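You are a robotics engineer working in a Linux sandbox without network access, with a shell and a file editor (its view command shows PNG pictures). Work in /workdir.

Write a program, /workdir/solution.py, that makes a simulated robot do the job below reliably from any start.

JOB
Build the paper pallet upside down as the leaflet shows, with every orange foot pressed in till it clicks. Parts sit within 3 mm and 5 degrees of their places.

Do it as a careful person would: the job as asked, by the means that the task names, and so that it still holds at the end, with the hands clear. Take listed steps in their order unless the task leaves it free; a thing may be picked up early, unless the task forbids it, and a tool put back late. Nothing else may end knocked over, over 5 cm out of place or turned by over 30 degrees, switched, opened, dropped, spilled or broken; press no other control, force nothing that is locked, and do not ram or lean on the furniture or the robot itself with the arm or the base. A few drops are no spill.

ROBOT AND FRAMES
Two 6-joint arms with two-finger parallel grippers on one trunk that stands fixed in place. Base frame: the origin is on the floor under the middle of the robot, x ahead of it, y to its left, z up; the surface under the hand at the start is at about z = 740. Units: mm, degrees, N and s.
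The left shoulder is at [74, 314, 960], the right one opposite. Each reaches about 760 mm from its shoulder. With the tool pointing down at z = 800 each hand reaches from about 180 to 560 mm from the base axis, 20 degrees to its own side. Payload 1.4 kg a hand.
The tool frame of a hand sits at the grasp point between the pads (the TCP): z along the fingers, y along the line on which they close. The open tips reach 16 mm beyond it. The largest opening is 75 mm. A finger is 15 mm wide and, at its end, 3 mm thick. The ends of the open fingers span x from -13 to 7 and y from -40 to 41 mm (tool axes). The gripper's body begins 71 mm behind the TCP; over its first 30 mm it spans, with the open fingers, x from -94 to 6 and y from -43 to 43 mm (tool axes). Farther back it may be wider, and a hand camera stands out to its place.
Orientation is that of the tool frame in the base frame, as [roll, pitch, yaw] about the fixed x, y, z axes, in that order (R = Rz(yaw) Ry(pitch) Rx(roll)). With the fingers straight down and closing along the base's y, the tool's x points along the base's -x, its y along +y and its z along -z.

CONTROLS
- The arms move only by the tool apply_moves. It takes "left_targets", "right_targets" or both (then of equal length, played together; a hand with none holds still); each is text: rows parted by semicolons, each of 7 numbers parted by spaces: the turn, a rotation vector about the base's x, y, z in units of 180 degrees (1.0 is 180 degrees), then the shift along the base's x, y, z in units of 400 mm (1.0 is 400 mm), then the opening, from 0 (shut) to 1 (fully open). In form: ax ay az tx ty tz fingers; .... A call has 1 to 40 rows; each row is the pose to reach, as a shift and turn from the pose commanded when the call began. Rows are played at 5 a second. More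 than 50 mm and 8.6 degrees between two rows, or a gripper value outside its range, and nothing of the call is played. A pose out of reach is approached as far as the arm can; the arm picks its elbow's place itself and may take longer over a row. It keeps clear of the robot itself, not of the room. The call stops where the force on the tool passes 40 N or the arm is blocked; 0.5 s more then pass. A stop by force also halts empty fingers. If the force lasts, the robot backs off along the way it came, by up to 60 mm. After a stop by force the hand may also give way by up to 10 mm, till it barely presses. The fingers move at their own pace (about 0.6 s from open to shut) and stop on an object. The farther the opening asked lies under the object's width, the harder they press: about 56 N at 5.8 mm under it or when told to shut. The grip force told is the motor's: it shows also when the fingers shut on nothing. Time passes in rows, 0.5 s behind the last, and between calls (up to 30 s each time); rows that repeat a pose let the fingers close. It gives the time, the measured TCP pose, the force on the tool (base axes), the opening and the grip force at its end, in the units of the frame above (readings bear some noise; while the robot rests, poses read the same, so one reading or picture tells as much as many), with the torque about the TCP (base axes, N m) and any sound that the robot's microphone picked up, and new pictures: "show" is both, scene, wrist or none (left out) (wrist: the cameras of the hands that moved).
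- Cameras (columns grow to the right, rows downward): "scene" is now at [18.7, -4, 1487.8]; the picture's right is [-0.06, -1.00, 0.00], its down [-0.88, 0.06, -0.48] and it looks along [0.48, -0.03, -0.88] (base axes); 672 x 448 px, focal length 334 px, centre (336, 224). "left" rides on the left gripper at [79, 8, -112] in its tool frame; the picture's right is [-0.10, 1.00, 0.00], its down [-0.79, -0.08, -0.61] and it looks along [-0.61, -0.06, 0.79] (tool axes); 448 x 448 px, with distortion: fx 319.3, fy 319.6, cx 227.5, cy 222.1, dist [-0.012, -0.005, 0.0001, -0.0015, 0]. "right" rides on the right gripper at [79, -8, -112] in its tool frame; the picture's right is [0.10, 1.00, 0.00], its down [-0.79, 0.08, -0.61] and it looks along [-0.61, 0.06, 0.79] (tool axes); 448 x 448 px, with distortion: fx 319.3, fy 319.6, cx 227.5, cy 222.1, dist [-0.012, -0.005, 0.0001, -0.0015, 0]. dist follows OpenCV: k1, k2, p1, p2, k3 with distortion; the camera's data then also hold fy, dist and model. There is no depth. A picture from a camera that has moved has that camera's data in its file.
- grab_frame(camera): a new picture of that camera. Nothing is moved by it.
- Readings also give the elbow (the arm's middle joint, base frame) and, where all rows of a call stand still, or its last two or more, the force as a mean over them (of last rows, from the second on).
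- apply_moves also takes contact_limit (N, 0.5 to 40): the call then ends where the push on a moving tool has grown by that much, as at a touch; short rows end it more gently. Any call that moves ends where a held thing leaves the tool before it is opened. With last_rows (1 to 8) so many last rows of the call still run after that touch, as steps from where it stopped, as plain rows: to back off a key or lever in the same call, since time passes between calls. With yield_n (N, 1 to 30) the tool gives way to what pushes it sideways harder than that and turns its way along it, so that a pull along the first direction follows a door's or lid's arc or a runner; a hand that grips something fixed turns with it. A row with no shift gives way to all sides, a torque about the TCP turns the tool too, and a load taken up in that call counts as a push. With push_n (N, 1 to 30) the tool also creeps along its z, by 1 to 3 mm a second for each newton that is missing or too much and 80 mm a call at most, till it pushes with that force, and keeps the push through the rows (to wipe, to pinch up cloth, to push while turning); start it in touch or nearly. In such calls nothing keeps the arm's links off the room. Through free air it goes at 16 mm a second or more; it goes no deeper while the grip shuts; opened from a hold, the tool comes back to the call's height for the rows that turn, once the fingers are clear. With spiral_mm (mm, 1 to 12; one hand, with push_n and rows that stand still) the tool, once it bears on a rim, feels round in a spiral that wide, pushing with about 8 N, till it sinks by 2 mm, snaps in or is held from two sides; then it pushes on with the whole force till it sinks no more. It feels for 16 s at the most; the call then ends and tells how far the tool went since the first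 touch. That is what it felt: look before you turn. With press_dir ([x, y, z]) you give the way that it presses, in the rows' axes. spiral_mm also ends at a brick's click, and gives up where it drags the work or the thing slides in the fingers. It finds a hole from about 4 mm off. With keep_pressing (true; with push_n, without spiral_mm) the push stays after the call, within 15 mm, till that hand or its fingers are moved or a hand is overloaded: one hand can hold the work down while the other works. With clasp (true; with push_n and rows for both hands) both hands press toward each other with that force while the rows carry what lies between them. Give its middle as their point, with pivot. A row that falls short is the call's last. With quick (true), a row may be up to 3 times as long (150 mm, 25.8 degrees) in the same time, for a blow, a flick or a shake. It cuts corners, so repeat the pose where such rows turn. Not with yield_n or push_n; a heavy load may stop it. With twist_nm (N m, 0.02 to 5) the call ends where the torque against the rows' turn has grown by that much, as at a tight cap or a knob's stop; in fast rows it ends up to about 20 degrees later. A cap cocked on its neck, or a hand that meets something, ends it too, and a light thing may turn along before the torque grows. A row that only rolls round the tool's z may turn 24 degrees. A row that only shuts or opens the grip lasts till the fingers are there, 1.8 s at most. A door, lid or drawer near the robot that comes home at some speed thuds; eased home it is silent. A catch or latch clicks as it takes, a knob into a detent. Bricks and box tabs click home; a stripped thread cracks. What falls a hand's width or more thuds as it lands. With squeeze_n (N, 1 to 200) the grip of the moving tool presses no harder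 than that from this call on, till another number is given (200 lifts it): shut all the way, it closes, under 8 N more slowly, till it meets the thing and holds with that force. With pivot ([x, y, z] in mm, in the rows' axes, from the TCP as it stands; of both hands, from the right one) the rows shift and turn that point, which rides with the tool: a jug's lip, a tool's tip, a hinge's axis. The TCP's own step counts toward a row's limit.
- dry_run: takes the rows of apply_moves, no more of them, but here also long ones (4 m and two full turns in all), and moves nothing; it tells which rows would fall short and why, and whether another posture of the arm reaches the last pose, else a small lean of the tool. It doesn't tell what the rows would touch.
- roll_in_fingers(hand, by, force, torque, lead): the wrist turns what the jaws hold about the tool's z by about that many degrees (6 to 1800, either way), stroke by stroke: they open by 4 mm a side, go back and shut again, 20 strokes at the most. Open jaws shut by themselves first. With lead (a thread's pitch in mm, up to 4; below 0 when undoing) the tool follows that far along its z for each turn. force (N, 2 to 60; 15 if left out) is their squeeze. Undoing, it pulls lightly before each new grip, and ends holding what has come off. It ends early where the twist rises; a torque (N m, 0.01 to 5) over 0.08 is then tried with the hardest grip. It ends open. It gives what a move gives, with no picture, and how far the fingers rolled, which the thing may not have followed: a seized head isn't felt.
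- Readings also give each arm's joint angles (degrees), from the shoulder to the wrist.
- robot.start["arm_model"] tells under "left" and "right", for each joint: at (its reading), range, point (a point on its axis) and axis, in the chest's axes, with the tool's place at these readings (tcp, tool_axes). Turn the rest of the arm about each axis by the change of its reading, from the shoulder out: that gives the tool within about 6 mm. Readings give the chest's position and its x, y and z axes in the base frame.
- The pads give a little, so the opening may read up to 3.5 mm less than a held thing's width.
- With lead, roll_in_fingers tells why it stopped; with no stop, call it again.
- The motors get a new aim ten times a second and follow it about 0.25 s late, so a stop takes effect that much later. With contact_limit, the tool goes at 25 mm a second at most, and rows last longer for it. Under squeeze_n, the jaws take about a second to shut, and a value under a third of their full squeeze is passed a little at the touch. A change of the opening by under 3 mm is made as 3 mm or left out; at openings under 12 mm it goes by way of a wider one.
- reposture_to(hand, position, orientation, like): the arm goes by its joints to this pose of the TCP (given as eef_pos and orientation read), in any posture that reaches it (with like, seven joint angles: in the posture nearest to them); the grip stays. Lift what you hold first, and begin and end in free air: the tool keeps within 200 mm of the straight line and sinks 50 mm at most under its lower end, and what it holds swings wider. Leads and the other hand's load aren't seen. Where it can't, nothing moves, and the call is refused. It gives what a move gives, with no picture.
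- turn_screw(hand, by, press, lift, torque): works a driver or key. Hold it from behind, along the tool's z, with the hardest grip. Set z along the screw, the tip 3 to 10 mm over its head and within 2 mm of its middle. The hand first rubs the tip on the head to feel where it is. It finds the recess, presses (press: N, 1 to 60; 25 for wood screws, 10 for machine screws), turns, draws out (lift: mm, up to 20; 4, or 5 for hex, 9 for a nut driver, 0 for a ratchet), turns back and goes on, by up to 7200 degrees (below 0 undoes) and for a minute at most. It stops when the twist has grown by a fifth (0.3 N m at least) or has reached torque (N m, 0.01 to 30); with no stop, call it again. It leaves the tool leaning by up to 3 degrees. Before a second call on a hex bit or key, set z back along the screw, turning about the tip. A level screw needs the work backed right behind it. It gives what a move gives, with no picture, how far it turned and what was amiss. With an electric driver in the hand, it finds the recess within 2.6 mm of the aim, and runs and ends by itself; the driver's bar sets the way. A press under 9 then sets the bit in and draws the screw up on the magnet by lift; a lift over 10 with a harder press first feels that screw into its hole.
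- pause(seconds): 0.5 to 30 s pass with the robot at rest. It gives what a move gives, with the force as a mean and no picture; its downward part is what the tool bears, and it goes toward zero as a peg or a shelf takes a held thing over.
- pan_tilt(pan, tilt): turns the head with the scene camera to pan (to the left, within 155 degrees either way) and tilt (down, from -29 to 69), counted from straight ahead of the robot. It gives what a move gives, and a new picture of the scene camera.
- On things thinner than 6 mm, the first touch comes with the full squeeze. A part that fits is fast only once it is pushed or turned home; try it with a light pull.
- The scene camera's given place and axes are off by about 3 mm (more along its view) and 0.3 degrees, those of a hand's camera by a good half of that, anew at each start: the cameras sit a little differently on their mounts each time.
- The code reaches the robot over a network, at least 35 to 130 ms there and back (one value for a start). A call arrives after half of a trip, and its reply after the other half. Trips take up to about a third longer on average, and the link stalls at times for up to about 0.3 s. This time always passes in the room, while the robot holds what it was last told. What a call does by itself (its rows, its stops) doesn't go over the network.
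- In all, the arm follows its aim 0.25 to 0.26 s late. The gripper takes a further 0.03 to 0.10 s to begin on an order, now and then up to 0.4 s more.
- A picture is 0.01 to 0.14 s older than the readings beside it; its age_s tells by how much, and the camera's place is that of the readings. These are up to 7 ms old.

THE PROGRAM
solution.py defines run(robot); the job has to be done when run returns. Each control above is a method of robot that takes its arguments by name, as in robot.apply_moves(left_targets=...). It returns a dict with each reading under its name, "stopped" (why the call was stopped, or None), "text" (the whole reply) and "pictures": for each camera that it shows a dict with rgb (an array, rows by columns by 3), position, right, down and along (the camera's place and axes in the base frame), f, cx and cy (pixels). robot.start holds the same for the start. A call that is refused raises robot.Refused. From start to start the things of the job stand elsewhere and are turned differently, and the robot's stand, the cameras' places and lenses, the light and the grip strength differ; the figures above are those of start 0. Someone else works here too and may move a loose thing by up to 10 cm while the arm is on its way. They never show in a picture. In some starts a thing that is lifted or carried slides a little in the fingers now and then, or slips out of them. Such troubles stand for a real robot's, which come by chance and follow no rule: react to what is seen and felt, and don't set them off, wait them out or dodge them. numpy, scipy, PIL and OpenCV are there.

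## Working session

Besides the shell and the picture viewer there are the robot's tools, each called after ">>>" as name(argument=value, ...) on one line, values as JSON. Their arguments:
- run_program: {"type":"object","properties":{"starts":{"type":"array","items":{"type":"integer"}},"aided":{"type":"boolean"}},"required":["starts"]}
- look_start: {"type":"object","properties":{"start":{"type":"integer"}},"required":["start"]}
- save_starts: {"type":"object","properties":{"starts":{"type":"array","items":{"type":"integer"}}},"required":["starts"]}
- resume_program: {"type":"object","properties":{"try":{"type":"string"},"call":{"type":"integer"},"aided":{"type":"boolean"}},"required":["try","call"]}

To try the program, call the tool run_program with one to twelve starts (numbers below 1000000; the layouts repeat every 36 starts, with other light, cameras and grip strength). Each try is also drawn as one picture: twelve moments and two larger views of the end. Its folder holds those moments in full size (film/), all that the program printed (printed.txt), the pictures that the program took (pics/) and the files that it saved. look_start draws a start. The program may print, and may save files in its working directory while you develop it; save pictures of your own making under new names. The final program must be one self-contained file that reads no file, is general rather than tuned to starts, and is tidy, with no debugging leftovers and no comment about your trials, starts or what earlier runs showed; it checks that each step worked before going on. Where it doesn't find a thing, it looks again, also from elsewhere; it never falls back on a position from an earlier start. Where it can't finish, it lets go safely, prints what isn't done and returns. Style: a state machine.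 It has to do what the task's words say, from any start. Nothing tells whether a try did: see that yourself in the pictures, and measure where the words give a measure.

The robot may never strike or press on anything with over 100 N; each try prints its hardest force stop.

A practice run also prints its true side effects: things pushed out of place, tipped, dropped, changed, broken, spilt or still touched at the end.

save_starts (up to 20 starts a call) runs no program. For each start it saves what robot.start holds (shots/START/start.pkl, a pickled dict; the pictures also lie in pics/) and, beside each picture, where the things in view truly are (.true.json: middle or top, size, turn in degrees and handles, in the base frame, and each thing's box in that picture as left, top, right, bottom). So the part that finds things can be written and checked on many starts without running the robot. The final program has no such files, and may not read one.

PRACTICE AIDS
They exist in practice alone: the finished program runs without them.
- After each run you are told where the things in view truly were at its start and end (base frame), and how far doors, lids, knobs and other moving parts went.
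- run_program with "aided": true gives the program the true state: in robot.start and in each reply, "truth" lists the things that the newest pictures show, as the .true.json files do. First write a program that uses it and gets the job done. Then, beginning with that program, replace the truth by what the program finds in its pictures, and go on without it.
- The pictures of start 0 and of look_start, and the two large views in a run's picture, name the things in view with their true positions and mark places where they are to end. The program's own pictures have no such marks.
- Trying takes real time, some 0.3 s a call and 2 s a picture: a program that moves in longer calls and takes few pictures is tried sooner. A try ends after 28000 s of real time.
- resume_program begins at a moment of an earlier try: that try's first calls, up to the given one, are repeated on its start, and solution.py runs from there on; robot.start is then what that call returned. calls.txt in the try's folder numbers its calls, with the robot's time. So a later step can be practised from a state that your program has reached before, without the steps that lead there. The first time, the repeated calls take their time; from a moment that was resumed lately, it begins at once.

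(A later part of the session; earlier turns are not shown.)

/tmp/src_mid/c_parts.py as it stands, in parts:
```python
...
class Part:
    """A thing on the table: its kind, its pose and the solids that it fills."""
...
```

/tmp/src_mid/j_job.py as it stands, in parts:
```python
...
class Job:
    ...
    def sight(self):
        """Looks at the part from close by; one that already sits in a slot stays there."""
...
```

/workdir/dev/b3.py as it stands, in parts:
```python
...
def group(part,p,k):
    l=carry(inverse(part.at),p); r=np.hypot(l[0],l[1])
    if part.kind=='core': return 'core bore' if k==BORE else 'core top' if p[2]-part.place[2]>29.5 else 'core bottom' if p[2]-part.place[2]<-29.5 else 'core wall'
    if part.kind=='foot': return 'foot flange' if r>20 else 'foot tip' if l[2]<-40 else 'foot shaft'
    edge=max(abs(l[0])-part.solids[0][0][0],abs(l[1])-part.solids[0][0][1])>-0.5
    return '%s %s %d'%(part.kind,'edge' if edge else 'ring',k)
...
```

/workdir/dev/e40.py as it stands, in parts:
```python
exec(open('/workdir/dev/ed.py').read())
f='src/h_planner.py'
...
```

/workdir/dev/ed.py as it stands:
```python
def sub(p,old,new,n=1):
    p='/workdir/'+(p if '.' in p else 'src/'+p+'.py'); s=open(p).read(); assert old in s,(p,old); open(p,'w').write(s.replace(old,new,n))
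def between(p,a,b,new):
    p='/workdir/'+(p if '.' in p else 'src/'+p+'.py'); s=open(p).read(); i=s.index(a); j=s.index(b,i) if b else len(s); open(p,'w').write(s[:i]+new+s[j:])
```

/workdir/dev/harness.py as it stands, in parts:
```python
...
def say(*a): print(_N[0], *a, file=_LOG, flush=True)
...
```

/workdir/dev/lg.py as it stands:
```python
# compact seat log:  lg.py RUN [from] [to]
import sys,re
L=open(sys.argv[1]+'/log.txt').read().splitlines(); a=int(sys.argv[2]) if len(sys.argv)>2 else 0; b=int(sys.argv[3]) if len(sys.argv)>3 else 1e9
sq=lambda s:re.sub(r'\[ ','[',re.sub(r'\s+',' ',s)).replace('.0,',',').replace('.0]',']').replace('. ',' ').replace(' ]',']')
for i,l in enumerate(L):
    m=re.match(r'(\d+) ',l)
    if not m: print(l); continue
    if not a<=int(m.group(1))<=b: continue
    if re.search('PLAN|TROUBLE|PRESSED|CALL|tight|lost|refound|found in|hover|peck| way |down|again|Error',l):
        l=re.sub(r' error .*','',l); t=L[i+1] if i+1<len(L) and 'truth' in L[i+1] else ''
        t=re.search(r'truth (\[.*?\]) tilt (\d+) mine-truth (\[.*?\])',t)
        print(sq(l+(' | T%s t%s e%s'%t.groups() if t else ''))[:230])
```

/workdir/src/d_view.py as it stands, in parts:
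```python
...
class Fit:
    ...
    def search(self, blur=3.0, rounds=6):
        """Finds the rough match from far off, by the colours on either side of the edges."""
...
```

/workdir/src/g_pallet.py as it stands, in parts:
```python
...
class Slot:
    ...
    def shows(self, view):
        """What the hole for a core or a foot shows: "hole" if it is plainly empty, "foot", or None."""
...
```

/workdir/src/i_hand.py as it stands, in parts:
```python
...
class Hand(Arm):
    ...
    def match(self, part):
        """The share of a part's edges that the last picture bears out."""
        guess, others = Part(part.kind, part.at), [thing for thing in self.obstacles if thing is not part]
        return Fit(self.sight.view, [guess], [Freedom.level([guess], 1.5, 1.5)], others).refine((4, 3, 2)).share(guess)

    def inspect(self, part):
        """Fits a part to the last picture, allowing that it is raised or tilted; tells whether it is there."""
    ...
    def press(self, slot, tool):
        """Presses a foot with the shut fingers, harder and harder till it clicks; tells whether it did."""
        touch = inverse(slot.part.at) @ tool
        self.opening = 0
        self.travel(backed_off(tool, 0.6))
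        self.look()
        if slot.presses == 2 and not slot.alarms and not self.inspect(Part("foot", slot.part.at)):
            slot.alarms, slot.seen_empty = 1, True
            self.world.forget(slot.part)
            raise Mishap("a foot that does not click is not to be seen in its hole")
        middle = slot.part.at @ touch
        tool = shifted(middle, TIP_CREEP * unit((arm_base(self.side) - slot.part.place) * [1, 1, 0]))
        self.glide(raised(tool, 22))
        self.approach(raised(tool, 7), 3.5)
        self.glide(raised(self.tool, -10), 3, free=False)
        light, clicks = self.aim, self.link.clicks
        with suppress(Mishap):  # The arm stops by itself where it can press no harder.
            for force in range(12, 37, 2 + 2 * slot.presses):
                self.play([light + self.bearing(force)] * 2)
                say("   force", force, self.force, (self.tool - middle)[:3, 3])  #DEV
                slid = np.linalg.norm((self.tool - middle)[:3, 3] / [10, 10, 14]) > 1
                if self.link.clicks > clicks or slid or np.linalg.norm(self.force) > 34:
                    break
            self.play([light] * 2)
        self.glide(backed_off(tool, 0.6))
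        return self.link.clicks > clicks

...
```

>>> run_program(starts=[116,200,204,206,211,212,213,214,215,216,217,218], aided=true)

```text
start 116: the program ran to its end; ended at 1480 s after 772 calls; force stops 0; side effects: none; picture: runs/049_start116/film.png
truly, at the start (base frame, mm): pallet deck middle [525.0, -30.0, 750.0], turned -90.0 degrees; pallet core middle [336.0, 51.0, 770.0], turned -86.0 degrees; pallet core middle [375.0, 307.0, 770.0], turned 69.0 degrees; pallet core middle [420.0, 474.0, 770.0], turned 155.0 degrees; pallet core middle [704.0, 220.0, 770.0], turned -68.0 degrees; pallet core middle [352.0, 464.0, 770.0], turned -177.0 degrees; pallet core middle [486.0, 234.0, 770.0], turned -28.0 degrees; pallet runner middle [485.0, -293.0, 748.0], turned -93.0 degrees; pallet runner middle [535.0, -388.0, 748.0], turned -85.0 degrees; pallet foot middle [463.0, 391.0, 761.0], turned 101.0 degrees; pallet foot middle [569.0, 370.0, 761.0], turned 26.0 degrees; pallet foot middle [572.0, 238.0, 761.0], turned 136.0 degrees; pallet foot middle [731.0, 102.0, 761.0], turned 179.0 degrees; pallet foot middle [707.0, 313.0, 761.0], turned -20.0 degrees; pallet foot middle [721.0, 434.0, 761.0], turned 65.0 degrees
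truly, at the end (base frame, mm): pallet deck middle [486.0, -34.0, 750.0], turned -89.0 degrees; pallet core middle [378.0, -196.0, 780.0], turned -108.0 degrees; pallet core middle [374.0, 125.0, 780.0], turned -143.0 degrees; pallet core middle [598.0, -193.0, 780.0], turned -154.0 degrees; pallet core middle [377.0, -36.0, 780.0], turned 129.0 degrees; pallet core middle [597.0, -32.0, 780.0], turned -15.0 degrees; pallet runner middle [488.0, -194.0, 812.0], turned -89.0 degrees; pallet runner middle [485.0, 126.0, 812.0], turned -89.0 degrees; pallet runner middle [487.0, -34.0, 812.0], turned 91.0 degrees; pallet foot middle [594.0, 128.0, 791.0], turned 151.0 degrees; pallet foot middle [379.0, -196.0, 791.0], turned 47.0 degrees; pallet foot middle [376.0, -36.0, 791.0], turned -167.0 degrees; pallet foot middle [596.0, -32.0, 791.0], turned -5.0 degrees; pallet foot middle [599.0, -192.0, 791.0], turned 89.0 degrees; pallet foot middle [374.0, 124.0, 791.0], turned 161.0 degrees
Trouble: a runner does not go in
Trouble: a runner is gone from before the fingers
Trouble: the left arm stopped: stopped in row 7 (left hand): the held thing left the tool; the commanded pose is now the measured one
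Trouble: a foot that does not click is not to be seen in its hole
The pallet is built, and all six feet clicked.
calls 772 robot s 1479.6 real s 856 cpu 87

start 200: the program ran to its end; ended at 965 s after 509 calls; force stops 0; side effects: none; picture: runs/049_start200/film.png
truly, at the start (base frame, mm): pallet deck middle [333.0, -87.0, 750.0], turned -88.0 degrees; pallet core middle [210.0, 242.0, 770.0], turned 25.0 degrees; pallet core middle [224.0, 317.0, 770.0], turned -86.0 degrees; pallet core middle [547.0, 329.0, 770.0], turned -131.0 degrees; pallet core middle [370.0, 466.0, 770.0], turned -48.0 degrees; pallet core middle [298.0, 299.0, 770.0], turned 28.0 degrees; pallet core middle [278.0, 472.0, 770.0], turned -110.0 degrees; pallet runner middle [348.0, -345.0, 748.0], turned -92.0 degrees; pallet runner middle [358.0, -433.0, 748.0], turned -94.0 degrees; pallet foot middle [295.0, 221.0, 761.0], turned 150.0 degrees; pallet foot middle [424.0, 299.0, 761.0], turned -6.0 degrees; pallet foot middle [443.0, 394.0, 761.0], turned 118.0 degrees; pallet foot middle [494.0, 228.0, 761.0], turned -103.0 degrees; pallet foot middle [567.0, 133.0, 761.0], turned 88.0 degrees; pallet foot middle [666.0, 378.0, 761.0], turned 1.0 degrees
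truly, at the end (base frame, mm): pallet deck middle [333.0, -87.0, 750.0], turned -88.0 degrees; pallet core middle [229.0, -251.0, 780.0], turned 4.0 degrees; pallet core middle [449.0, -244.0, 780.0], turned -139.0 degrees; pallet core middle [444.0, -83.0, 780.0], turned -179.0 degrees; pallet core middle [438.0, 77.0, 780.0], turned -105.0 degrees; pallet core middle [223.0, -91.0, 780.0], turned 106.0 degrees; pallet core middle [217.0, 69.0, 780.0], turned 156.0 degrees; pallet runner middle [334.0, -88.0, 812.0], turned -88.0 degrees; pallet runner middle [328.0, 73.0, 812.0], turned -88.0 degrees; pallet runner middle [339.0, -248.0, 812.0], turned -88.0 degrees; pallet foot middle [223.0, -91.0, 791.0], turned -16.0 degrees; pallet foot middle [217.0, 69.0, 791.0], turned -104.0 degrees; pallet foot middle [437.0, 77.0, 791.0], turned 123.0 degrees; pallet foot middle [229.0, -251.0, 791.0], turned 104.0 degrees; pallet foot middle [449.0, -243.0, 791.0], turned -168.0 degrees; pallet foot middle [443.0, -83.0, 791.0], turned -75.0 degrees
Trouble: a foot is not where it was let go
The pallet is built, and all six feet clicked.
calls 509 robot s 964.5 real s 582 cpu 45

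start 204: the program ran to its end; ended at 972 s after 514 calls; force stops 0; side effects: none; picture: runs/049_start204/film.png
truly, at the start (base frame, mm): pallet deck middle [442.0, -54.0, 750.0], turned -177.0 degrees; pallet core middle [416.0, 270.0, 770.0], turned -127.0 degrees; pallet core middle [290.0, 366.0, 770.0], turned 45.0 degrees; pallet core middle [348.0, 450.0, 770.0], turned -66.0 degrees; pallet core middle [326.0, 255.0, 770.0], turned -17.0 degrees; pallet core middle [483.0, 179.0, 770.0], turned -23.0 degrees; pallet core middle [321.0, 155.0, 770.0], turned -166.0 degrees; pallet runner middle [461.0, -294.0, 748.0], turned 87.0 degrees; pallet runner middle [395.0, -384.0, 748.0], turned -90.0 degrees; pallet foot middle [277.0, 255.0, 761.0], turned 18.0 degrees; pallet foot middle [533.0, 345.0, 761.0], turned -81.0 degrees; pallet foot middle [546.0, 499.0, 761.0], turned 141.0 degrees; pallet foot middle [572.0, 243.0, 761.0], turned 146.0 degrees; pallet foot middle [684.0, 361.0, 761.0], turned -13.0 degrees; pallet foot middle [436.0, 506.0, 761.0], turned 174.0 degrees
truly, at the end (base frame, mm): pallet deck middle [414.0, -35.0, 750.0], turned -177.0 degrees; pallet core middle [249.0, 67.0, 780.0], turned -105.0 degrees; pallet core middle [408.0, 74.0, 780.0], turned 54.0 degrees; pallet core middle [579.0, -137.0, 780.0], turned -40.0 degrees; pallet core middle [569.0, 83.0, 780.0], turned -31.0 degrees; pallet core middle [419.0, -145.0, 780.0], turned 157.0 degrees; pallet runner middle [413.0, -36.0, 812.0], turned -177.0 degrees; pallet runner middle [254.0, -44.0, 812.0], turned 2.0 degrees; pallet runner middle [573.0, -27.0, 812.0], turned 2.0 degrees; pallet foot middle [259.0, -153.0, 791.0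], turned -148.0 degrees; pallet foot middle [249.0, 67.0, 791.0], turned 152.0 degrees; pallet foot middle [579.0, -137.0, 791.0], turned 106.0 degrees; pallet foot middle [568.0, 83.0, 791.0], turned 147.0 degrees; pallet foot middle [419.0, -145.0, 791.0], turned 174.0 degrees; pallet foot middle [409.0, 75.0, 791.0], turned 103.0 degrees
The pallet is built, and all six feet clicked.
calls 514 robot s 971.6 real s 583 cpu 46

start 206: the program ran to its end; ended at 957 s after 512 calls; force stops 0; side effects: none; picture: runs/049_start206/film.png
truly, at the start (base frame, mm): pallet deck middle [435.0, -126.0, 750.0], turned -90.0 degrees; pallet core middle [240.0, 251.0, 770.0], turned 170.0 degrees; pallet core middle [353.0, 235.0, 770.0], turned -66.0 degrees; pallet core middle [604.0, 287.0, 770.0], turned 160.0 degrees; pallet core middle [236.0, 8.0, 770.0], turned 49.0 degrees; pallet core middle [449.0, 422.0, 770.0], turned 7.0 degrees; pallet core middle [555.0, 121.0, 770.0], turned -156.0 degrees; pallet runner middle [396.0, -387.0, 748.0], turned -89.0 degrees; pallet runner middle [477.0, -515.0, 748.0], turned -108.0 degrees; pallet foot middle [413.0, 136.0, 761.0], turned 82.0 degrees; pallet foot middle [314.0, 125.0, 761.0], turned -172.0 degrees; pallet foot middle [440.0, 269.0, 761.0], turned -136.0 degrees; pallet foot middle [342.0, 349.0, 761.0], turned 14.0 degrees; pallet foot middle [629.0, 195.0, 761.0], turned -142.0 degrees; pallet foot middle [682.0, 395.0, 761.0], turned 68.0 degrees
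truly, at the end (base frame, mm): pallet deck middle [435.0, -126.0, 750.0], turned -90.0 degrees; pallet core middle [544.0, -286.0, 780.0], turned 88.0 degrees; pallet core middle [545.0, -126.0, 780.0], turned 143.0 degrees; pallet core middle [325.0, -285.0, 780.0], turned 137.0 degrees; pallet core middle [546.0, 34.0, 780.0], turned -140.0 degrees; pallet runner middle [434.0, -126.0, 812.0], turned -90.0 degrees; pallet runner middle [434.0, -285.0, 812.0], turned -90.0 degrees; pallet runner middle [437.0, 34.0, 812.0], turned -90.0 degrees; pallet foot middle [545.0, -286.0, 791.0], turned 125.0 degrees; pallet foot middle [326.0, 35.0, 791.0], turned 99.0 degrees; pallet foot middle [546.0, 34.0, 791.0], turned 140.0 degrees; pallet foot middle [325.0, -125.0, 791.0], turned 177.0 degrees; pallet foot middle [545.0, -126.0, 791.0], turned 152.0 degrees; pallet foot middle [325.0, -285.0, 791.0], turned 22.0 degrees
Trouble: the right arm stopped: out of reach
Trouble: a foot that does not click is not to be seen in its hole
Trouble: a foot that does not click is not to be seen in its hole
The pallet is built, and all six feet clicked.
calls 512 robot s 957.2 real s 569 cpu 47

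start 211: the program ran to its end; ended at 879 s after 457 calls; force stops 0; side effects: none; picture: runs/049_start211/film.png
truly, at the start (base frame, mm): pallet deck middle [425.0, -30.0, 750.0], turned -90.0 degrees; pallet core middle [720.0, 266.0, 770.0], turned -139.0 degrees; pallet core middle [260.0, 219.0, 770.0], turned 147.0 degrees; pallet core middle [264.0, 381.0, 770.0], turned 75.0 degrees; pallet core middle [529.0, 503.0, 770.0], turned -121.0 degrees; pallet core middle [249.0, 295.0, 770.0], turned 27.0 degrees; pallet core middle [424.0, 465.0, 770.0], turned 176.0 degrees; pallet runner middle [408.0, -281.0, 748.0], turned -88.0 degrees; pallet runner middle [415.0, -369.0, 748.0], turned -94.0 degrees; pallet runner middle [433.0, -515.0, 748.0], turned -95.0 degrees; pallet foot middle [502.0, 222.0, 761.0], turned -128.0 degrees; pallet foot middle [486.0, 335.0, 781.0], turned -90.0 degrees; pallet foot middle [616.0, 203.0, 761.0], turned -161.0 degrees; pallet foot middle [382.0, 245.0, 761.0], turned -130.0 degrees; pallet foot middle [661.0, 394.0, 761.0], turned 76.0 degrees; pallet foot middle [352.0, 357.0, 761.0], turned -166.0 degrees
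truly, at the end (base frame, mm): pallet deck middle [425.0, -30.0, 750.0], turned -90.0 degrees; pallet core middle [536.0, -30.0, 780.0], turned 67.0 degrees; pallet runner middle [426.0, -190.0, 812.0], turned -90.0 degrees; pallet runner middle [426.0, -30.0, 812.0], turned -90.0 degrees; pallet runner middle [426.0, 130.0, 812.0], turned -90.0 degrees; pallet foot middle [315.0, -30.0, 791.0], turned -157.0 degrees; pallet foot middle [315.0, 130.0, 791.0], turned -128.0 degrees; pallet foot middle [535.0, 130.0, 791.0], turned 73.0 degrees; pallet foot middle [535.0, -190.0, 791.0], turned 62.0 degrees; pallet foot middle [315.0, -190.0, 791.0], turned 178.0 degrees; pallet foot middle [535.0, -30.0, 791.0], turned 156.0 degrees
The pallet is built, and all six feet clicked.
calls 457 robot s 879.1 real s 520 cpu 39

start 212: the program ran to its end; ended at 1145 s after 600 calls; force stops 0; side effects: none; picture: runs/049_start212/film.png
truly, at the start (base frame, mm): pallet deck middle [475.0, -30.0, 750.0], turned -90.0 degrees; pallet core middle [391.0, 225.0, 770.0], turned -132.0 degrees; pallet core middle [287.0, 126.0, 770.0], turned 178.0 degrees; pallet core middle [395.0, 472.0, 770.0], turned 50.0 degrees; pallet core middle [580.0, 354.0, 770.0], turned -2.0 degrees; pallet core middle [493.0, 500.0, 770.0], turned -158.0 degrees; pallet core middle [670.0, 342.0, 770.0], turned 165.0 degrees; pallet runner middle [513.0, -292.0, 748.0], turned -89.0 degrees; pallet runner middle [509.0, -417.0, 748.0], turned -87.0 degrees; pallet runner middle [576.0, -566.0, 748.0], turned -103.0 degrees; pallet foot middle [406.0, 362.0, 761.0], turned -164.0 degrees; pallet foot middle [658.0, 261.0, 761.0], turned 170.0 degrees; pallet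 foot middle [327.0, 323.0, 761.0], turned -141.0 degrees; pallet foot middle [686.0, 0.0, 761.0], turned 4.0 degrees; pallet foot middle [506.0, 233.0, 761.0], turned 9.0 degrees
truly, at the end (base frame, mm): pallet deck middle [477.0, -29.0, 750.0], turned -90.0 degrees; pallet core middle [366.0, -189.0, 780.0], turned 88.0 degrees; pallet core middle [367.0, -29.0, 780.0], turned -56.0 degrees; pallet core middle [586.0, -188.0, 780.0], turned 120.0 degrees; pallet runner middle [478.0, 132.0, 812.0], turned -90.0 degrees; pallet runner middle [477.0, -188.0, 812.0], turned -90.0 degrees; pallet runner middle [478.0, -29.0, 812.0], turned -90.0 degrees; pallet foot middle [367.0, -29.0, 791.0], turned 63.0 degrees; pallet foot middle [587.0, -29.0, 791.0], turned 137.0 degrees; pallet foot middle [587.0, 131.0, 791.0], turned 160.0 degrees; pallet foot middle [366.0, -189.0, 791.0], turned -136.0 degrees; pallet foot middle [586.0, -189.0, 791.0], turned 12.0 degrees; pallet foot middle [367.0, 131.0, 791.0], turned 70.0 degrees
Trouble: a core is gone from before the fingers
Trouble: a runner does not go in
Trouble: a foot that does not click is not to be seen in its hole
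The pallet is built, and all six feet clicked.
calls 600 robot s 1144.6 real s 707 cpu 56

start 213: the program ran to its end; ended at 1146 s after 586 calls; force stops 0; side effects: none; picture: runs/049_start213/film.png
truly, at the start (base frame, mm): pallet deck middle [448.0, 34.0, 750.0], turned -90.0 degrees; pallet core middle [314.0, 524.0, 770.0], turned 144.0 degrees; pallet core middle [639.0, 542.0, 770.0], turned 69.0 degrees; pallet core middle [393.0, 539.0, 770.0], turned -72.0 degrees; pallet core middle [395.0, 295.0, 770.0], turned -58.0 degrees; pallet core middle [320.0, 311.0, 770.0], turned 92.0 degrees; pallet core middle [478.0, 348.0, 770.0], turned -74.0 degrees; pallet runner middle [498.0, -230.0, 748.0], turned -84.0 degrees; pallet runner middle [478.0, -334.0, 748.0], turned -95.0 degrees; pallet foot middle [679.0, 219.0, 761.0], turned 40.0 degrees; pallet foot middle [583.0, 334.0, 761.0], turned -154.0 degrees; pallet foot middle [695.0, 432.0, 761.0], turned 91.0 degrees; pallet foot middle [693.0, 340.0, 761.0], turned -26.0 degrees; pallet foot middle [348.0, 409.0, 761.0], turned 159.0 degrees
truly, at the end (base frame, mm): pallet deck middle [448.0, 35.0, 750.0], turned -90.0 degrees; pallet core middle [557.0, -125.0, 780.0], turned 30.0 degrees; pallet core middle [559.0, 34.0, 780.0], turned -109.0 degrees; pallet runner middle [447.0, -125.0, 812.0], turned -90.0 degrees; pallet runner middle [449.0, 35.0, 812.0], turned -90.0 degrees; pallet runner middle [450.0, 195.0, 812.0], turned -90.0 degrees; pallet foot middle [557.0, -126.0, 791.0], turned 53.0 degrees; pallet foot middle [337.0, -125.0, 791.0], turned 147.0 degrees; pallet foot middle [338.0, 195.0, 791.0], turned 67.0 degrees; pallet foot middle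 [338.0, 35.0, 791.0], turned 132.0 degrees; pallet foot middle [558.0, 34.0, 791.0], turned 118.0 degrees; pallet foot middle [558.0, 194.0, 791.0], turned 139.0 degrees
The pallet is built, and all six feet clicked.
calls 586 robot s 1145.5 real s 680 cpu 65

start 214: the program ran to its end; ended at 987 s after 536 calls; force stops 0; side effects: none; picture: runs/049_start214/film.png
truly, at the start (base frame, mm): pallet deck middle [406.0, 16.0, 750.0], turned -90.0 degrees; pallet core middle [250.0, 379.0, 770.0], turned 95.0 degrees; pallet core middle [434.0, 551.0, 770.0], turned 16.0 degrees; pallet core middle [393.0, 300.0, 770.0], turned -71.0 degrees; pallet core middle [290.0, 534.0, 770.0], turned -175.0 degrees; pallet core middle [487.0, 265.0, 770.0], turned -48.0 degrees; pallet runner middle [419.0, -244.0, 748.0], turned -94.0 degrees; pallet runner middle [447.0, -332.0, 748.0], turned -91.0 degrees; pallet runner middle [491.0, -447.0, 748.0], turned -91.0 degrees; pallet foot middle [622.0, 27.0, 761.0], turned -131.0 degrees; pallet foot middle [351.0, 428.0, 761.0], turned 86.0 degrees; pallet foot middle [455.0, 451.0, 781.0], turned -100.0 degrees; pallet foot middle [618.0, 250.0, 761.0], turned 179.0 degrees; pallet foot middle [736.0, 411.0, 761.0], turned -175.0 degrees; pallet foot middle [562.0, 342.0, 761.0], turned -75.0 degrees
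truly, at the end (base frame, mm): pallet deck middle [406.0, 16.0, 750.0], turned -90.0 degrees; pallet core middle [515.0, -144.0, 780.0], turned 164.0 degrees; pallet core middle [516.0, 16.0, 780.0], turned -41.0 degrees; pallet runner middle [405.0, -143.0, 812.0], turned -90.0 degrees; pallet runner middle [406.0, 16.0, 812.0], turned -90.0 degrees; pallet runner middle [409.0, 177.0, 812.0], turned -90.0 degrees; pallet foot middle [515.0, -145.0, 791.0], turned 147.0 degrees; pallet foot middle [295.0, -143.0, 791.0], turned 40.0 degrees; pallet foot middle [298.0, 177.0, 791.0], turned -148.0 degrees; pallet foot middle [518.0, 175.0, 791.0], turned 178.0 degrees; pallet foot middle [516.0, 15.0, 791.0], turned 71.0 degrees; pallet foot middle [296.0, 17.0, 791.0], turned 82.0 degrees
Trouble: a core is gone from before the fingers
Trouble: a foot that does not click is not to be seen in its hole
The pallet is built, and all six feet clicked.
calls 536 robot s 987.2 real s 601 cpu 55

start 215: the program ran to its end; ended at 1178 s after 625 calls; force stops 0; side effects: none; picture: runs/049_start215/film.png
truly, at the start (base frame, mm): pallet deck middle [475.0, 120.0, 750.0], turned -90.0 degrees; pallet core middle [331.0, 668.0, 770.0], turned -114.0 degrees; pallet core middle [313.0, 444.0, 770.0], turned -66.0 degrees; pallet core middle [334.0, 594.0, 770.0], turned 173.0 degrees; pallet core middle [577.0, 505.0, 770.0], turned 146.0 degrees; pallet core middle [290.0, 371.0, 770.0], turned -172.0 degrees; pallet core middle [388.0, 521.0, 770.0], turned -89.0 degrees; pallet runner middle [475.0, -142.0, 748.0], turned -90.0 degrees; pallet runner middle [498.0, -246.0, 748.0], turned 93.0 degrees; pallet runner middle [587.0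, -405.0, 748.0], turned -93.0 degrees; pallet foot middle [633.0, 399.0, 761.0], turned -38.0 degrees; pallet foot middle [505.0, 428.0, 761.0], turned -88.0 degrees; pallet foot middle [682.0, 303.0, 761.0], turned -60.0 degrees; pallet foot middle [448.0, 385.0, 761.0], turned -9.0 degrees; pallet foot middle [442.0, 690.0, 761.0], turned 100.0 degrees; pallet foot middle [569.0, 647.0, 761.0], turned -142.0 degrees
truly, at the end (base frame, mm): pallet deck middle [477.0, 121.0, 750.0], turned -90.0 degrees; pallet core middle [368.0, 282.0, 780.0], turned 94.0 degrees; pallet core middle [587.0, -39.0, 780.0], turned 92.0 degrees; pallet runner middle [478.0, 282.0, 812.0], turned -90.0 degrees; pallet runner middle [477.0, 121.0, 812.0], turned 89.0 degrees; pallet runner middle [477.0, -39.0, 812.0], turned -90.0 degrees; pallet foot middle [367.0, -39.0, 791.0], turned 88.0 degrees; pallet foot middle [587.0, 121.0, 791.0], turned 176.0 degrees; pallet foot middle [367.0, 281.0, 791.0], turned 147.0 degrees; pallet foot middle [587.0, 281.0, 791.0], turned -171.0 degrees; pallet foot middle [367.0, 121.0, 791.0], turned 0.0 degrees; pallet foot middle [587.0, -39.0, 791.0], turned 140.0 degrees
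Trouble: a runner does not go in
The pallet is built, and all six feet clicked.
calls 625 robot s 1177.9 real s 739 cpu 66

start 216: the program ran to its end; ended at 1100 s after 560 calls; force stops 0; side effects: none; picture: runs/049_start216/film.png
truly, at the start (base frame, mm): pallet deck middle [468.0, -40.0, 750.0], turned -93.0 degrees; pallet core middle [314.0, 221.0, 770.0], turned 81.0 degrees; pallet core middle [288.0, 304.0, 770.0], turned 159.0 degrees; pallet core middle [381.0, 387.0, 770.0], turned 161.0 degrees; pallet core middle [370.0, 297.0, 770.0], turned -54.0 degrees; pallet core middle [478.0, 524.0, 770.0], turned -45.0 degrees; pallet core middle [548.0, 345.0, 770.0], turned -180.0 degrees; pallet runner middle [432.0, -293.0, 748.0], turned -90.0 degrees; pallet runner middle [464.0, -391.0, 748.0], turned -89.0 degrees; pallet foot middle [514.0, 221.0, 781.0], turned -81.0 degrees; pallet foot middle [764.0, 262.0, 761.0], turned -40.0 degrees; pallet foot middle [448.0, 383.0, 761.0], turned 170.0 degrees; pallet foot middle [587.0, 256.0, 761.0], turned -177.0 degrees; pallet foot middle [764.0, 421.0, 761.0], turned 125.0 degrees; pallet foot middle [661.0, 462.0, 761.0], turned 138.0 degrees
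truly, at the end (base frame, mm): pallet deck middle [469.0, -39.0, 750.0], turned -93.0 degrees; pallet core middle [578.0, -45.0, 780.0], turned 171.0 degrees; pallet runner middle [463.0, -198.0, 812.0], turned -93.0 degrees; pallet runner middle [469.0, -39.0, 812.0], turned -93.0 degrees; pallet runner middle [478.0, 120.0, 812.0], turned 87.0 degrees; pallet foot middle [367.0, 126.0, 791.0], turned -101.0 degrees; pallet foot middle [579.0, -44.0, 791.0], turned 15.0 degrees; pallet foot middle [587.0, 115.0, 791.0], turned -163.0 degrees; pallet foot middle [352.0, -194.0, 791.0], turned 100.0 degrees; pallet foot middle [572.0, -204.0, 791.0], turned 12.0 degrees; pallet foot middle [359.0, -34.0, 791.0], turned 154.0 degrees
The pallet is built, and all six feet clicked.
calls 560 robot s 1099.7 real s 665 cpu 53

start 217: the program ran to its end; ended at 1182 s after 605 calls; force stops 0; side effects: none; picture: runs/049_start217/film.png
truly, at the start (base frame, mm): pallet deck middle [467.0, 18.0, 750.0], turned -91.0 degrees; pallet core middle [509.0, 267.0, 770.0], turned -13.0 degrees; pallet core middle [396.0, 374.0, 770.0], turned -68.0 degrees; pallet core middle [325.0, 287.0, 770.0], turned -48.0 degrees; pallet core middle [599.0, 298.0, 770.0], turned -91.0 degrees; pallet core middle [815.0, 311.0, 770.0], turned 147.0 degrees; pallet core middle [679.0, 232.0, 770.0], turned -147.0 degrees; pallet runner middle [474.0, -246.0, 748.0], turned -91.0 degrees; pallet runner middle [523.0, -344.0, 748.0], turned -84.0 degrees; pallet runner middle [487.0, -495.0, 748.0], turned 74.0 degrees; pallet foot middle [671.0, 154.0, 761.0], turned 49.0 degrees; pallet foot middle [504.0, 479.0, 761.0], turned 1.0 degrees; pallet foot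 middle [565.0, 360.0, 761.0], turned -97.0 degrees; pallet foot middle [380.0, 557.0, 761.0], turned 64.0 degrees; pallet foot middle [686.0, 312.0, 761.0], turned 134.0 degrees
truly, at the end (base frame, mm): pallet deck middle [467.0, 18.0, 750.0], turned -92.0 degrees; pallet core middle [573.0, -145.0, 780.0], turned -172.0 degrees; pallet core middle [578.0, 15.0, 780.0], turned -162.0 degrees; pallet runner middle [463.0, -141.0, 812.0], turned -92.0 degrees; pallet runner middle [468.0, 18.0, 812.0], turned -92.0 degrees; pallet runner middle [472.0, 178.0, 812.0], turned 88.0 degrees; pallet foot middle [353.0, -139.0, 791.0], turned 149.0 degrees; pallet foot middle [357.0, 21.0, 791.0], turned 56.0 degrees; pallet foot middle [362.0, 181.0, 791.0], turned 65.0 degrees; pallet foot middle [581.0, 175.0, 791.0], turned -130.0 degrees; pallet foot middle [573.0, -145.0, 791.0], turned 31.0 degrees; pallet foot middle [577.0, 15.0, 791.0], turned -58.0 degrees
Trouble: a runner is gone from before the fingers
Trouble: the left arm stopped: stopped in row 6 (left hand): the held thing left the tool; the commanded pose is now the measured one
The pallet is built, and all six feet clicked.
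calls 605 robot s 1182.3 real s 670 cpu 56

start 218: the program ran to its end; ended at 1236 s after 671 calls; force stops 0; side effects: none; picture: runs/049_start218/film.png
truly, at the start (base frame, mm): pallet deck middle [458.0, 64.0, 750.0], turned -93.0 degrees; pallet core middle [341.0, 575.0, 770.0], turned -90.0 degrees; pallet core middle [352.0, 416.0, 770.0], turned 63.0 degrees; pallet core middle [327.0, 498.0, 770.0], turned -100.0 degrees; pallet core middle [521.0, 352.0, 770.0], turned 73.0 degrees; pallet core middle [595.0, 577.0, 770.0], turned -139.0 degrees; pallet core middle [637.0, 493.0, 770.0], turned 175.0 degrees; pallet runner middle [470.0, -196.0, 748.0], turned -88.0 degrees; pallet runner middle [540.0, -281.0, 748.0], turned -89.0 degrees; pallet runner middle [479.0, -461.0, 748.0], turned -106.0 degrees; pallet foot middle [300.0, 331.0, 761.0], turned 173.0 degrees; pallet foot middle [410.0, 416.0, 761.0], turned -166.0 degrees; pallet foot middle [663.0, 375.0, 761.0], turned 135.0 degrees; pallet foot middle [440.0, 589.0, 761.0], turned -24.0 degrees; pallet foot middle [659.0, 262.0, 761.0], turned -132.0 degrees; pallet foot middle [517.0, 455.0, 761.0], turned -141.0 degrees
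truly, at the end (base frame, mm): pallet deck middle [459.0, 63.0, 750.0], turned -93.0 degrees; pallet core middle [348.0, 69.0, 780.0], turned 98.0 degrees; pallet runner middle [466.0, 223.0, 812.0], turned -93.0 degrees; pallet runner middle [449.0, -96.0, 812.0], turned -93.0 degrees; pallet runner middle [458.0, 64.0, 812.0], turned -93.0 degrees; pallet foot middle [340.0, -91.0, 791.0], turned -132.0 degrees; pallet foot middle [568.0, 58.0, 791.0], turned 94.0 degrees; pallet foot middle [357.0, 229.0, 791.0], turned -86.0 degrees; pallet foot middle [349.0, 69.0, 791.0], turned 129.0 degrees; pallet foot middle [560.0, -102.0, 791.0], turned -141.0 degrees; pallet foot middle [577.0, 218.0, 791.0], turned 94.0 degrees
Trouble: the left arm stopped: stopped in row 1 (left hand): the held thing left the tool; the commanded pose is now the measured one
Trouble: a foot that does not click is not to be seen in its hole
Trouble: a foot that does not click is not to be seen in its hole
Trouble: a foot that does not click is not to be seen in its hole
Trouble: a foot that does not click is not to be seen in its hole
The pallet is built, and all six feet clicked.
calls 671 robot s 1236.4 real s 747 cpu 60
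```

```bash
cd /workdir; for r in 218 206 212 214; do echo == $r; grep -E "PRESSED|TROUBLE a foot that|found in slot|== search" runs/049_start$r/log.txt | cut -c1-110 | sed 's/\[.a snap.*//' ; done; n=$(grep "TROUBLE a foot that" runs/049_start218/log.txt | head -1 | cut -d' ' -f1); grep -E "^$n " runs/049_start218/log.txt | cut -c1-160
```

```text
== 218
466 PRESSED [361.5 230.4 791. ] False []
474 PRESSED [581.2 218.5 791. ] True ['snap']
482 PRESSED [352.8  70.6 791. ] False ['snap']
492 PRESSED [572.5  58.7 791. ] True ['snap', 'snap']
501 PRESSED [344.1 -89.1 791. ] False ['snap', 'snap']
510 PRESSED [ 563.8 -101.1  791. ] False ['snap', 'snap']
513 TROUBLE a foot that does not click is not to be seen in its hole
528 PRESSED [361.5 230.4 791. ] True ['snap', 'snap', 'snap']
530 TROUBLE a foot that does not click is not to be seen in its hole
545 PRESSED [352.8  70.6 791. ] True ['snap', 'snap', 'snap', 'snap']
548 TROUBLE a foot that does not click is not to be seen in its hole
617 PRESSED [344.3 -88.7 791. ] False ['snap', 'snap', 'snap', 'snap']
625 PRESSED [344.3 -88.7 791. ] False ['snap', 'snap', 'snap', 'snap']
627 TROUBLE a foot that does not click is not to be seen in its hole
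630 == search
632 found in slot foot [ 562.2 -101.4  791. ] [110.6  17.8]
644 PRESSED [ 564.6 -100.8  791. ] False ['snap', 'snap', 'snap', 'snap']
652 PRESSED [ 564.6 -100.8  791. ] False ['snap', 'snap', 'snap', 'snap']
660 PRESSED [344.9 -88.8 791. ] True ['snap', 'snap', 'snap', 'snap', 'snap']
669 PRESSED [ 564.6 -100.8  791. ] True ['snap', 'snap', 'snap', 'snap', 'snap', 'snap']
== 206
424 PRESSED [325.3  33.4 791. ] True ['snap']
432 PRESSED [545.2  31.9 791. ] True ['snap', 'snap']
441 PRESSED [ 324.1 -126.6  791. ] False ['snap', 'snap']
449 PRESSED [ 544.1 -128.1  791. ] False ['snap', 'snap']
457 PRESSED [ 323.  -286.6  791. ] True ['snap', 'snap', 'snap']
465 PRESSED [ 543.  -288.1  791. ] True ['snap', 'snap', 'snap', 'snap']
467 TROUBLE a foot that does not click is not to be seen in its hole
482 PRESSED [ 324.1 -126.6  791. ] False ['snap', 'snap', 'snap', 'snap']
491 PRESSED [ 324.1 -126.6  791. ] True ['snap', 'snap', 'snap', 'snap', 'snap']
493 TROUBLE a foot that does not click is not to be seen in its hole
496 == search
498 found in slot foot [ 544.3 -125.7  791. ] [115.   25.6]
510 PRESSED [ 544.  -128.2  791. ] True ['snap', 'snap', 'snap', 'snap', 'snap', 'snap']
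== 212
533 PRESSED [579.4 137.5 791. ] True ['snap']
541 PRESSED [359.4 136.7 791. ] False ['snap']
551 PRESSED [580.  -22.5 791. ] True ['snap', 'snap']
561 PRESSED [360.  -23.3 791. ] True ['snap', 'snap', 'snap']
570 PRESSED [ 580.5 -182.5  791. ] True ['snap', 'snap', 'snap', 'snap']
579 PRESSED [ 360.5 -183.3  791. ] True ['snap', 'snap', 'snap', 'snap', 'snap']
582 TROUBLE a foot that does not click is not to be seen in its hole
598 PRESSED [359.4 136.7 791. ] True ['snap', 'snap', 'snap', 'snap', 'snap', 'snap']
== 214
469 PRESSED [300.5 179.9 791. ] True ['snap']
478 PRESSED [520.5 178.9 791. ] True ['snap', 'snap']
487 PRESSED [299.8  19.9 791. ] True ['snap', 'snap', 'snap']
495 PRESSED [519.8  18.9 791. ] False ['snap', 'snap', 'snap']
505 PRESSED [ 299.1 -140.1  791. ] True ['snap', 'snap', 'snap', 'snap']
514 PRESSED [ 519.1 -141.1  791. ] True ['snap', 'snap', 'snap', 'snap', 'snap']
517 TROUBLE a foot that does not click is not to be seen in its hole
520 == search
522 found in slot foot [519.8  18.9 791. ] [106.4  38.5]
534 PRESSED [520.2  17.6 791. ] True ['snap', 'snap', 'snap', 'snap', 'snap', 'snap']
513    look d53/55 f11/15 r48/62 r57/57 c1/1 f32/37 [-0.2  1.2  0.3  0.1 -0.1  0.1]
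513       fit 0.0 [0.] [0. 0. 0. 0. 0. 0.]
513       fit 0.0 [0.] [0. 0. 0. 0. 0. 0.]
513       fit 0.0 [0.] [0. 0. 0. 0. 0. 0.]
513 TROUBLE a foot that does not click is not to be seen in its hole
513 == recover
```

```bash
cd /workdir; cat > dev/pr.py <<'E'
# press statistics: pr.py RUNS
import sys,re,numpy as np
vec=lambda s:np.array(s.replace(',',' ').split(),float)
ok=bad=0
for d in sys.argv[1:]:
    F=[];A=[]
    for l in open(d+'/log.txt'):
        if '== press' in l: F=[];A=[];C=''
        m=re.search(r'force (\d+) \[(.*?)\] \[(.*?)\]',l)
        if m: F.append((int(m.group(1)),vec(m.group(2)),vec(m.group(3))))
        m=re.search(r'(approach|again) \[(.*?)\]',l)
        if m: A.append(vec(m.group(2)))
        if 'CALL' in l and 'snap' not in l: C=l.strip()[-90:]
        m=re.search(r'^(\d+) PRESSED \[(.*?)\] (\w+)',l)
        if m:
            if m.group(3)=='True': ok+=1
            else:
                bad+=1
                print(d[5:],m.group(1),vec(m.group(2))[:2].round(),'n',len(F),*(['first',F[0][2].round(),'last',F[-1][0],F[-1][1].round(),F[-1][2].round()] if F else []),C)
print(ok,bad)
E
python dev/pr.py runs/049_* runs/042_* runs/041_*
```

```text
049_start116 717 [595. -31.] n 1 first [-9. -6. -0.] last 12 [-3. -2.  9.] [-9. -6. -0.] 
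049_start206 441 [ 324. -127.] n 1 first [-9. -5. -5.] last 12 [-1.  1. 12.] [-9. -5. -5.] 
049_start206 449 [ 544. -128.] n 1 first [-11.  -3.  -8.] last 12 [-0.  0. 15.] [-11.  -3.  -8.] 
049_start206 482 [ 324. -127.] n 1 first [-9. -3. -5.] last 12 [ 1.  0. 14.] [-9. -3. -5.] 
049_start212 541 [359. 137.] n 1 first [-8.  5. -4.] last 12 [-0.  2. 15.] [-8.  5. -4.] 
049_start214 495 [520.  19.] n 1 first [-7.  7. -2.] last 12 [-2.  0. 15.] [-7.  7. -2.] 
049_start218 466 [362. 230.] n 1 first [-11.   4.  -2.] last 12 [-1. -0. 18.] [-11.   4.  -2.] 
049_start218 482 [353.  71.] n 1 first [-8.  6. -2.] last 12 [-1.  0. 16.] [-8.  6. -2.] 
049_start218 501 [344. -89.] n 1 first [-8. -8. -4.] last 12 [-0. -1. 14.] [-8. -8. -4.] 
049_start218 510 [ 564. -101.] n 2 first [-7. -3. -5.] last 16 [-2. -1. 17.] [-8. -3. -7.] 
049_start218 617 [344. -89.] n 1 first [-9. -7. -4.] last 12 [-0. -0. 16.] [-9. -7. -4.] 
049_start218 625 [344. -89.] n 1 first [-9. -6. -3.] last 12 [ 0. -0. 16.] [-9. -6. -3.] 
049_start218 644 [ 565. -101.] n 1 first [-14.  -4.  -7.] last 12 [ 2.  1. 16.] [-14.  -4.  -7.] 
049_start218 652 [ 565. -101.] n 1 first [-11.  -4.  -6.] last 12 [ 0. -0. 14.] [-11.  -4.  -6.] 
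042_start205 515 [270.  21.] n 1 first [-6. -8. -0.] last 12 [-1. -0. 17.] [-6. -8. -0.] 
042_start206 520 [545.  32.] n 3 first [-7.  5. -4.] last 20 [-2.  1. 17.] [-8.  5. -6.] 
042_start207 560 [571.   6.] n 1 first [-10.   5.  -6.] last 12 [ 1. -2. 17.] [-10.   5.  -6.] 
041_start121 669 [591. 134.] n 1 first [-9.  3. -6.] last 12 [-3.  1. 15.] [-9.  3. -6.] 
041_start121 718 [591. 134.] n 1 first [-9.  4. -5.] last 12 [ 1.  0. 17.] [-9.  4. -5.] 
041_start124 587 [ 618. -126.] n 1 first [-9. -3. -6.] last 12 [-2.  0. 13.] [-9. -3. -6.] 
041_start152 607 [599. 129.] n 1 first [-9.  5. -5.] last 12 [-1. -0. 16.] [-9.  5. -5.] 
041_start173 448 [315.  92.] n 1 first [-9.  8. -4.] last 12 [ 0.  0. 18.] [-9.  8. -4.] 
041_start173 456 [534.  74.] n 1 first [-7.  5. -7.] last 12 [-0.  0. 15.] [-7.  5. -7.] 
041_start188 634 [380. 131.] n 1 first [-9.  5. -3.] last 12 [-0.  1. 14.] [-9.  5. -3.] 
041_start188 669 [ 381. -189.] n 1 first [-10.  -3.  -1.] last 12 [-1. -0. 17.] [-10.  -3.  -1.] 
195 25
```

```bash
cd /workdir; cat > dev/e1.py <<'E'
exec(open('/workdir/dev/ed.py').read())
sub('i_hand','''                slid = np.linalg.norm((self.tool - middle)[:3, 3] / [10, 10, 14]) > 1
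''','''                off = (self.tool - middle)[:3, 3]
                slid = np.linalg.norm(off[:2]) > 14.5 or off[2] < -13
''')
sub('i_hand','''        if slot.presses == 2 and not slot.alarms and not self.inspect(Part("foot", slot.part.at)):
''','''        say("   foot match", self.match(slot.part), slot.shows(self.sight.view))  #DEV
        if slot.presses == 2 and not slot.alarms and self.match(slot.part) < 0.2:
''')
E
python dev/e1.py; grep -h -B12 "TROUBLE a foot is not where it was let go" runs/049_start200/log.txt | cut -c1-170; for r in 116 212 215; do python dev/lg.py runs/049_start$r | grep -B16 "runner does not go in" | cut -c1-190; done
```

```text
243       truth [223.0, -92.0, 850.0] tilt 1 mine-truth [0.9 2.4 0.1] my tilt 0.1 deck [333.0, -87.0] -88.0
246 == check
247    look d32/37 f14/24 r121/125 r13/14 r79/83 c0/0 [-0.1 -0.2 -0.4 -0.1  0.  -0. ]
247       fit 0.6 [24.] [-0.  -0.1  0.1  0.   0.  -0. ]
247       fit 0.65 [24.3] [-0.5  1.1  1.3  2.6 -0.2 -0. ]
247       fit 0.33 [21.1] [-7.  -0.1  0.   3.3  1.  -0. ]
247       fit 0.6 [24.] [0.9 0.  0.1 0.  0.  0. ]
247       fit 0.6 [24.] [-0.3  1.   1.8  2.2  0.9 -0. ]
247       fit 0.29 [17.1] [-2.7 -1.2 -6.4 -7.8 -0.1 -0. ]
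247       fit 0.14 [23.7] [ 1.8 -1.4 -0.   0.   0.  -0. ]
247       fit 0.32 [27.1] [-0.7 -2.2 -2.8  6.4 -0.4  0. ]
247       fit 0.5 [36.] [  6.7   3.7 -14.6  11.9 -19.4   0. ]
247 TROUBLE a foot is not where it was let go
253 hover 5 miss [2.2 0.1 0.7 -0.7 -0.3 -0.3] | T[487, -37, 826] t9 e[-0.5 1.3 -0.3]
255 hover 6 miss [-0.2 1.1 -0.5 -0.2 0.1 -0.1] | T[484, -36, 825] t9 e[0 1.3 -0.5]
257 peck 6 [0.8 -0.4 2.3 0.7 -0.6 -0.3] [3.6 1.1] [-4 -3.9 0.5] | T[487, -35, 815] t2 e[0.2 1.2 -0.7]
259 hover 7 miss [1 -2.3 -0.7 -0.8 -0.2 -0.2] | T[490, -39, 825] t9 e[0.1 1 -0.7]
261 hover 8 miss [-1.2 3.2 0.8 -0.4 -0.1 0.4] | T[488, -34, 826] t9 e[-0.1 1.5 -0.2]
263 hover 9 miss [-0.3 -1.4 -0.5 -0.3 -0.2 -0] | T[489, -38, 825] t9 e[-0.2 1 -0.5]
265 peck 9 [1.6 -1 4.1 0.4 -0.1 0.4] [4.2 3.9] [-5.8 -3.9 1] | T[489, -35, 816] t2 e[-0.9 0.8 0.1]
267 hover 10 miss [0.2 1.1 0.3 -0.4 0.1 -0.3] | T[484, -35, 825] t9 e[-0.6 0.4 0.3]
269 hover 11 miss [1.2 0.5 0.6 -0.3 -0 -0.1] | T[485, -36, 826] t9 e[-0.6 0.8 -0.5]
271 peck 11 [0.8 -0.4 2.7 0.7 -0.7 -0.3] [3.9 1.4] [-4.9 -3.8 0.5] | T[488, -34, 815] t3 e[-0.7 0.3 -0.3]
273 hover 12 miss [0.2 -2.8 -0.3 -0.7 -0.4 -0.2] | T[491, -39, 825] t9 e[-0.8 0.6 -0.3]
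275 hover 13 miss [-0.3 3.1 -0.2 -0.3 -0.1 0.5] | T[490, -34, 824] t10 e[-0.3 1.5 0.8]
277 hover 14 miss [-0.2 -0.1 -0.5 -0.3 0.1 -0.1] | T[491, -36, 824] t10 e[-1.1 0.2 0.5]
279 peck 14 [2.8 -1.4 4.8 0.3 -0.3 -0.1] [5.3 4.3] [-6 -5.1 0.9] | T[490, -35, 817] t2 e[-0.8 0.3 -0.2]
281 hover 15 miss [-0.1 0.1 -0.1 -0.5 -0 -0.1] | T[483, -36, 825] t9 e[-0.9 0.3 -0.1]
283 peck 15 [0.3 -0.2 2 0.5 -0.8 -0.4] [3.6 0.4] [-3.8 -3.7 0.5] | T[487, -34, 814] t2 e[-0.3 0.5 -0]
283 TROUBLE a runner does not go in
201 hover 7 miss [1.9 -0.1 0.4 -0.4 -0.3 -0.5] | T[484, 128, 825] t8 e[-5.4 -0.3 0.4]
203 hover 8 miss [0.4 0.8 -0.7 -0.2 0 0.2] | T[482, 129, 824] t8 e[-4.8 -0.6 0.3]
205 peck 8 [5.7 0.7 6.3 0.8 -0.8 -0.1] [4.8 7.8] [-5.4 -8.3 1.4] | T[485, 130, 818] t1 e[-5.4 1.6 0.3]
207 hover 9 miss [1.2 -0.9 2.6 -0.4 -0.7 -0.3] | T[478, 127, 827] t8 e[-6 0.7 0.6]
209 hover 10 miss [-1.6 -2.4 -0.9 -0.4 0.1 -0.1] | T[475, 125, 824] t8 e[-5.7 1.2 0.1]
211 hover 11 miss [1.1 1.3 -0.5 -0.3 0.3 0.2] | T[478, 128, 824] t9 e[-6.3 1.8 0.5]
213 hover 12 miss [0.7 0.5 -0.1 -0.1 0.3 0.1] | T[477, 128, 824] t9 e[-5.5 1 0.9]
215 peck 12 [-1.7 1.5 5 0.5 -0.4 -0] [4.2 5.7] [-5.5 -7.2 1] | T[478, 131, 817] t1 e[-5.7 1.4 -0]
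217 hover 13 miss [0.8 -1.2 0 -0.4 -0.3 0.1] | T[484, 126, 825] t8 e[-5.6 1.4 0]
219 hover 14 miss [-0.5 -0.1 1.7 -0.1 0.2 -0.2] | T[482, 128, 826] t8 e[-4.8 0.5 0.7]
221 peck 14 [3.6 -1.2 7.3 0.3 -1.3 -0.1] [4.8 9.8] [-6.1 -7.8 2.2] | T[484, 129, 819] t1 e[-5.3 0.6 0.3]
223 hover 15 miss [-1 -0.5 -0.4 -0.3 -0.2 0.2] | T[475, 128, 824] t8 e[-5.1 0.1 0.6]
225 hover 16 miss [0.8 -0.5 -0.7 -0.5 0.3 -0.3] | T[477, 128, 824] t8 e[-5.1 0.1 0.3]
227 hover 17 miss [-2 1.3 -0.8 -0.5 0.4 0] | T[475, 129, 824] t9 e[-5.7 0.8 0.2]
229 hover 18 miss [0.6 -0.6 2.8 -0.2 0.1 0] | T[478, 127, 827] t9 e[-6 0.9 0.8]
231 peck 18 [-2.2 1.6 4.2 0.9 -0.5 0.3] [3.2 5.1] [-5.6 -6.5 0] | T[479, 132, 816] t2 e[-5.6 0.4 0.2]
231 TROUBLE a runner does not go in
217 hover 5 miss [0.5 0 0.3 -0.6 0.3 0.2] | T[478, 117, 825] t9 e[-1.3 0.7 0.3]
219 peck 5 [1.4 0.3 5.5 0.2 -0.4 0.6] [6.3 4.7] [-5.2 -8 3.1] | T[479, 121, 818] t2 e[-2.8 -0.6 -0.5]
221 hover 6 miss [0.2 -0.3 0.3 -0.6 0 -0.4] | T[475, 117, 825] t10 e[-2.5 0.4 0.3]
223 hover 7 miss [-0.4 0.1 0.5 -0.6 0.1 0.2] | T[474, 117, 825] t10 e[-2.2 0.8 0.4]
225 peck 7 [-0.7 0.5 2.7 0.1 -0.5 -0] [3.6 1.8] [-4.6 -5.5 1.1] | T[477, 120, 814] t4 e[-3.2 0.5 0.7]
227 hover 8 miss [0.3 -1.2 0.4 -0.6 -0 -0.3] | T[480, 116, 825] t11 e[-2.6 0.5 0.4]
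229 hover 9 miss [-0.3 -0.2 0.2 -0.5 0.2 0.3] | T[480, 117, 825] t12 e[-3.1 0.4 0.2]
231 peck 9 [1.3 -1.3 5.4 0.2 0.1 0.4] [5.2 5.6] [-6.6 -7.9 3.2] | T[479, 118, 817] t5 e[-3.3 0.7 0.4]
233 hover 10 miss [-0.4 -0.6 -1.4 -0.2 0.2 -0.1] | T[474, 117, 823] t12 e[-3.2 0.1 0.6]
235 peck 10 [-0.5 -0.2 3.5 0.5 -0.2 -0.1] [3.8 3.2] [-5.7 -6.8 1.5] | T[478, 119, 815] t5 e[-4 0.7 0.5]
237 hover 11 miss [-0.1 -1.4 -0.1 -0.3 0.2 -0.1] | T[482, 116, 824] t12 e[-4 0.3 0.8]
239 hover 12 miss [-0.6 0.7 0 -0.5 0.3 0.3] | T[481, 118, 824] t12 e[-3.5 0.5 1]
241 hover 13 miss [0.1 0.4 0.8 -0.3 0.1 -0.1] | T[482, 117, 825] t13 e[-3.9 1 0.8]
243 peck 13 [3.2 -2 6.8 -0.1 0 0.1] [6.7 6.8] [-6.7 -6.4 3] | T[482, 118, 818] t5 e[-3.4 1 0.8]
245 hover 14 miss [-0.9 -0.2 -0.7 -0.4 0.3 -0.1] | T[474, 117, 824] t12 e[-3.6 1.5 0.3]
247 peck 14 [-1 0.3 2.9 0.8 0.1 0.1] [2.7 3] [-3.6 -5.8 2] | T[478, 121, 814] t5 e[-3.5 0.4 0.9]
247 TROUBLE a runner does not go in
```

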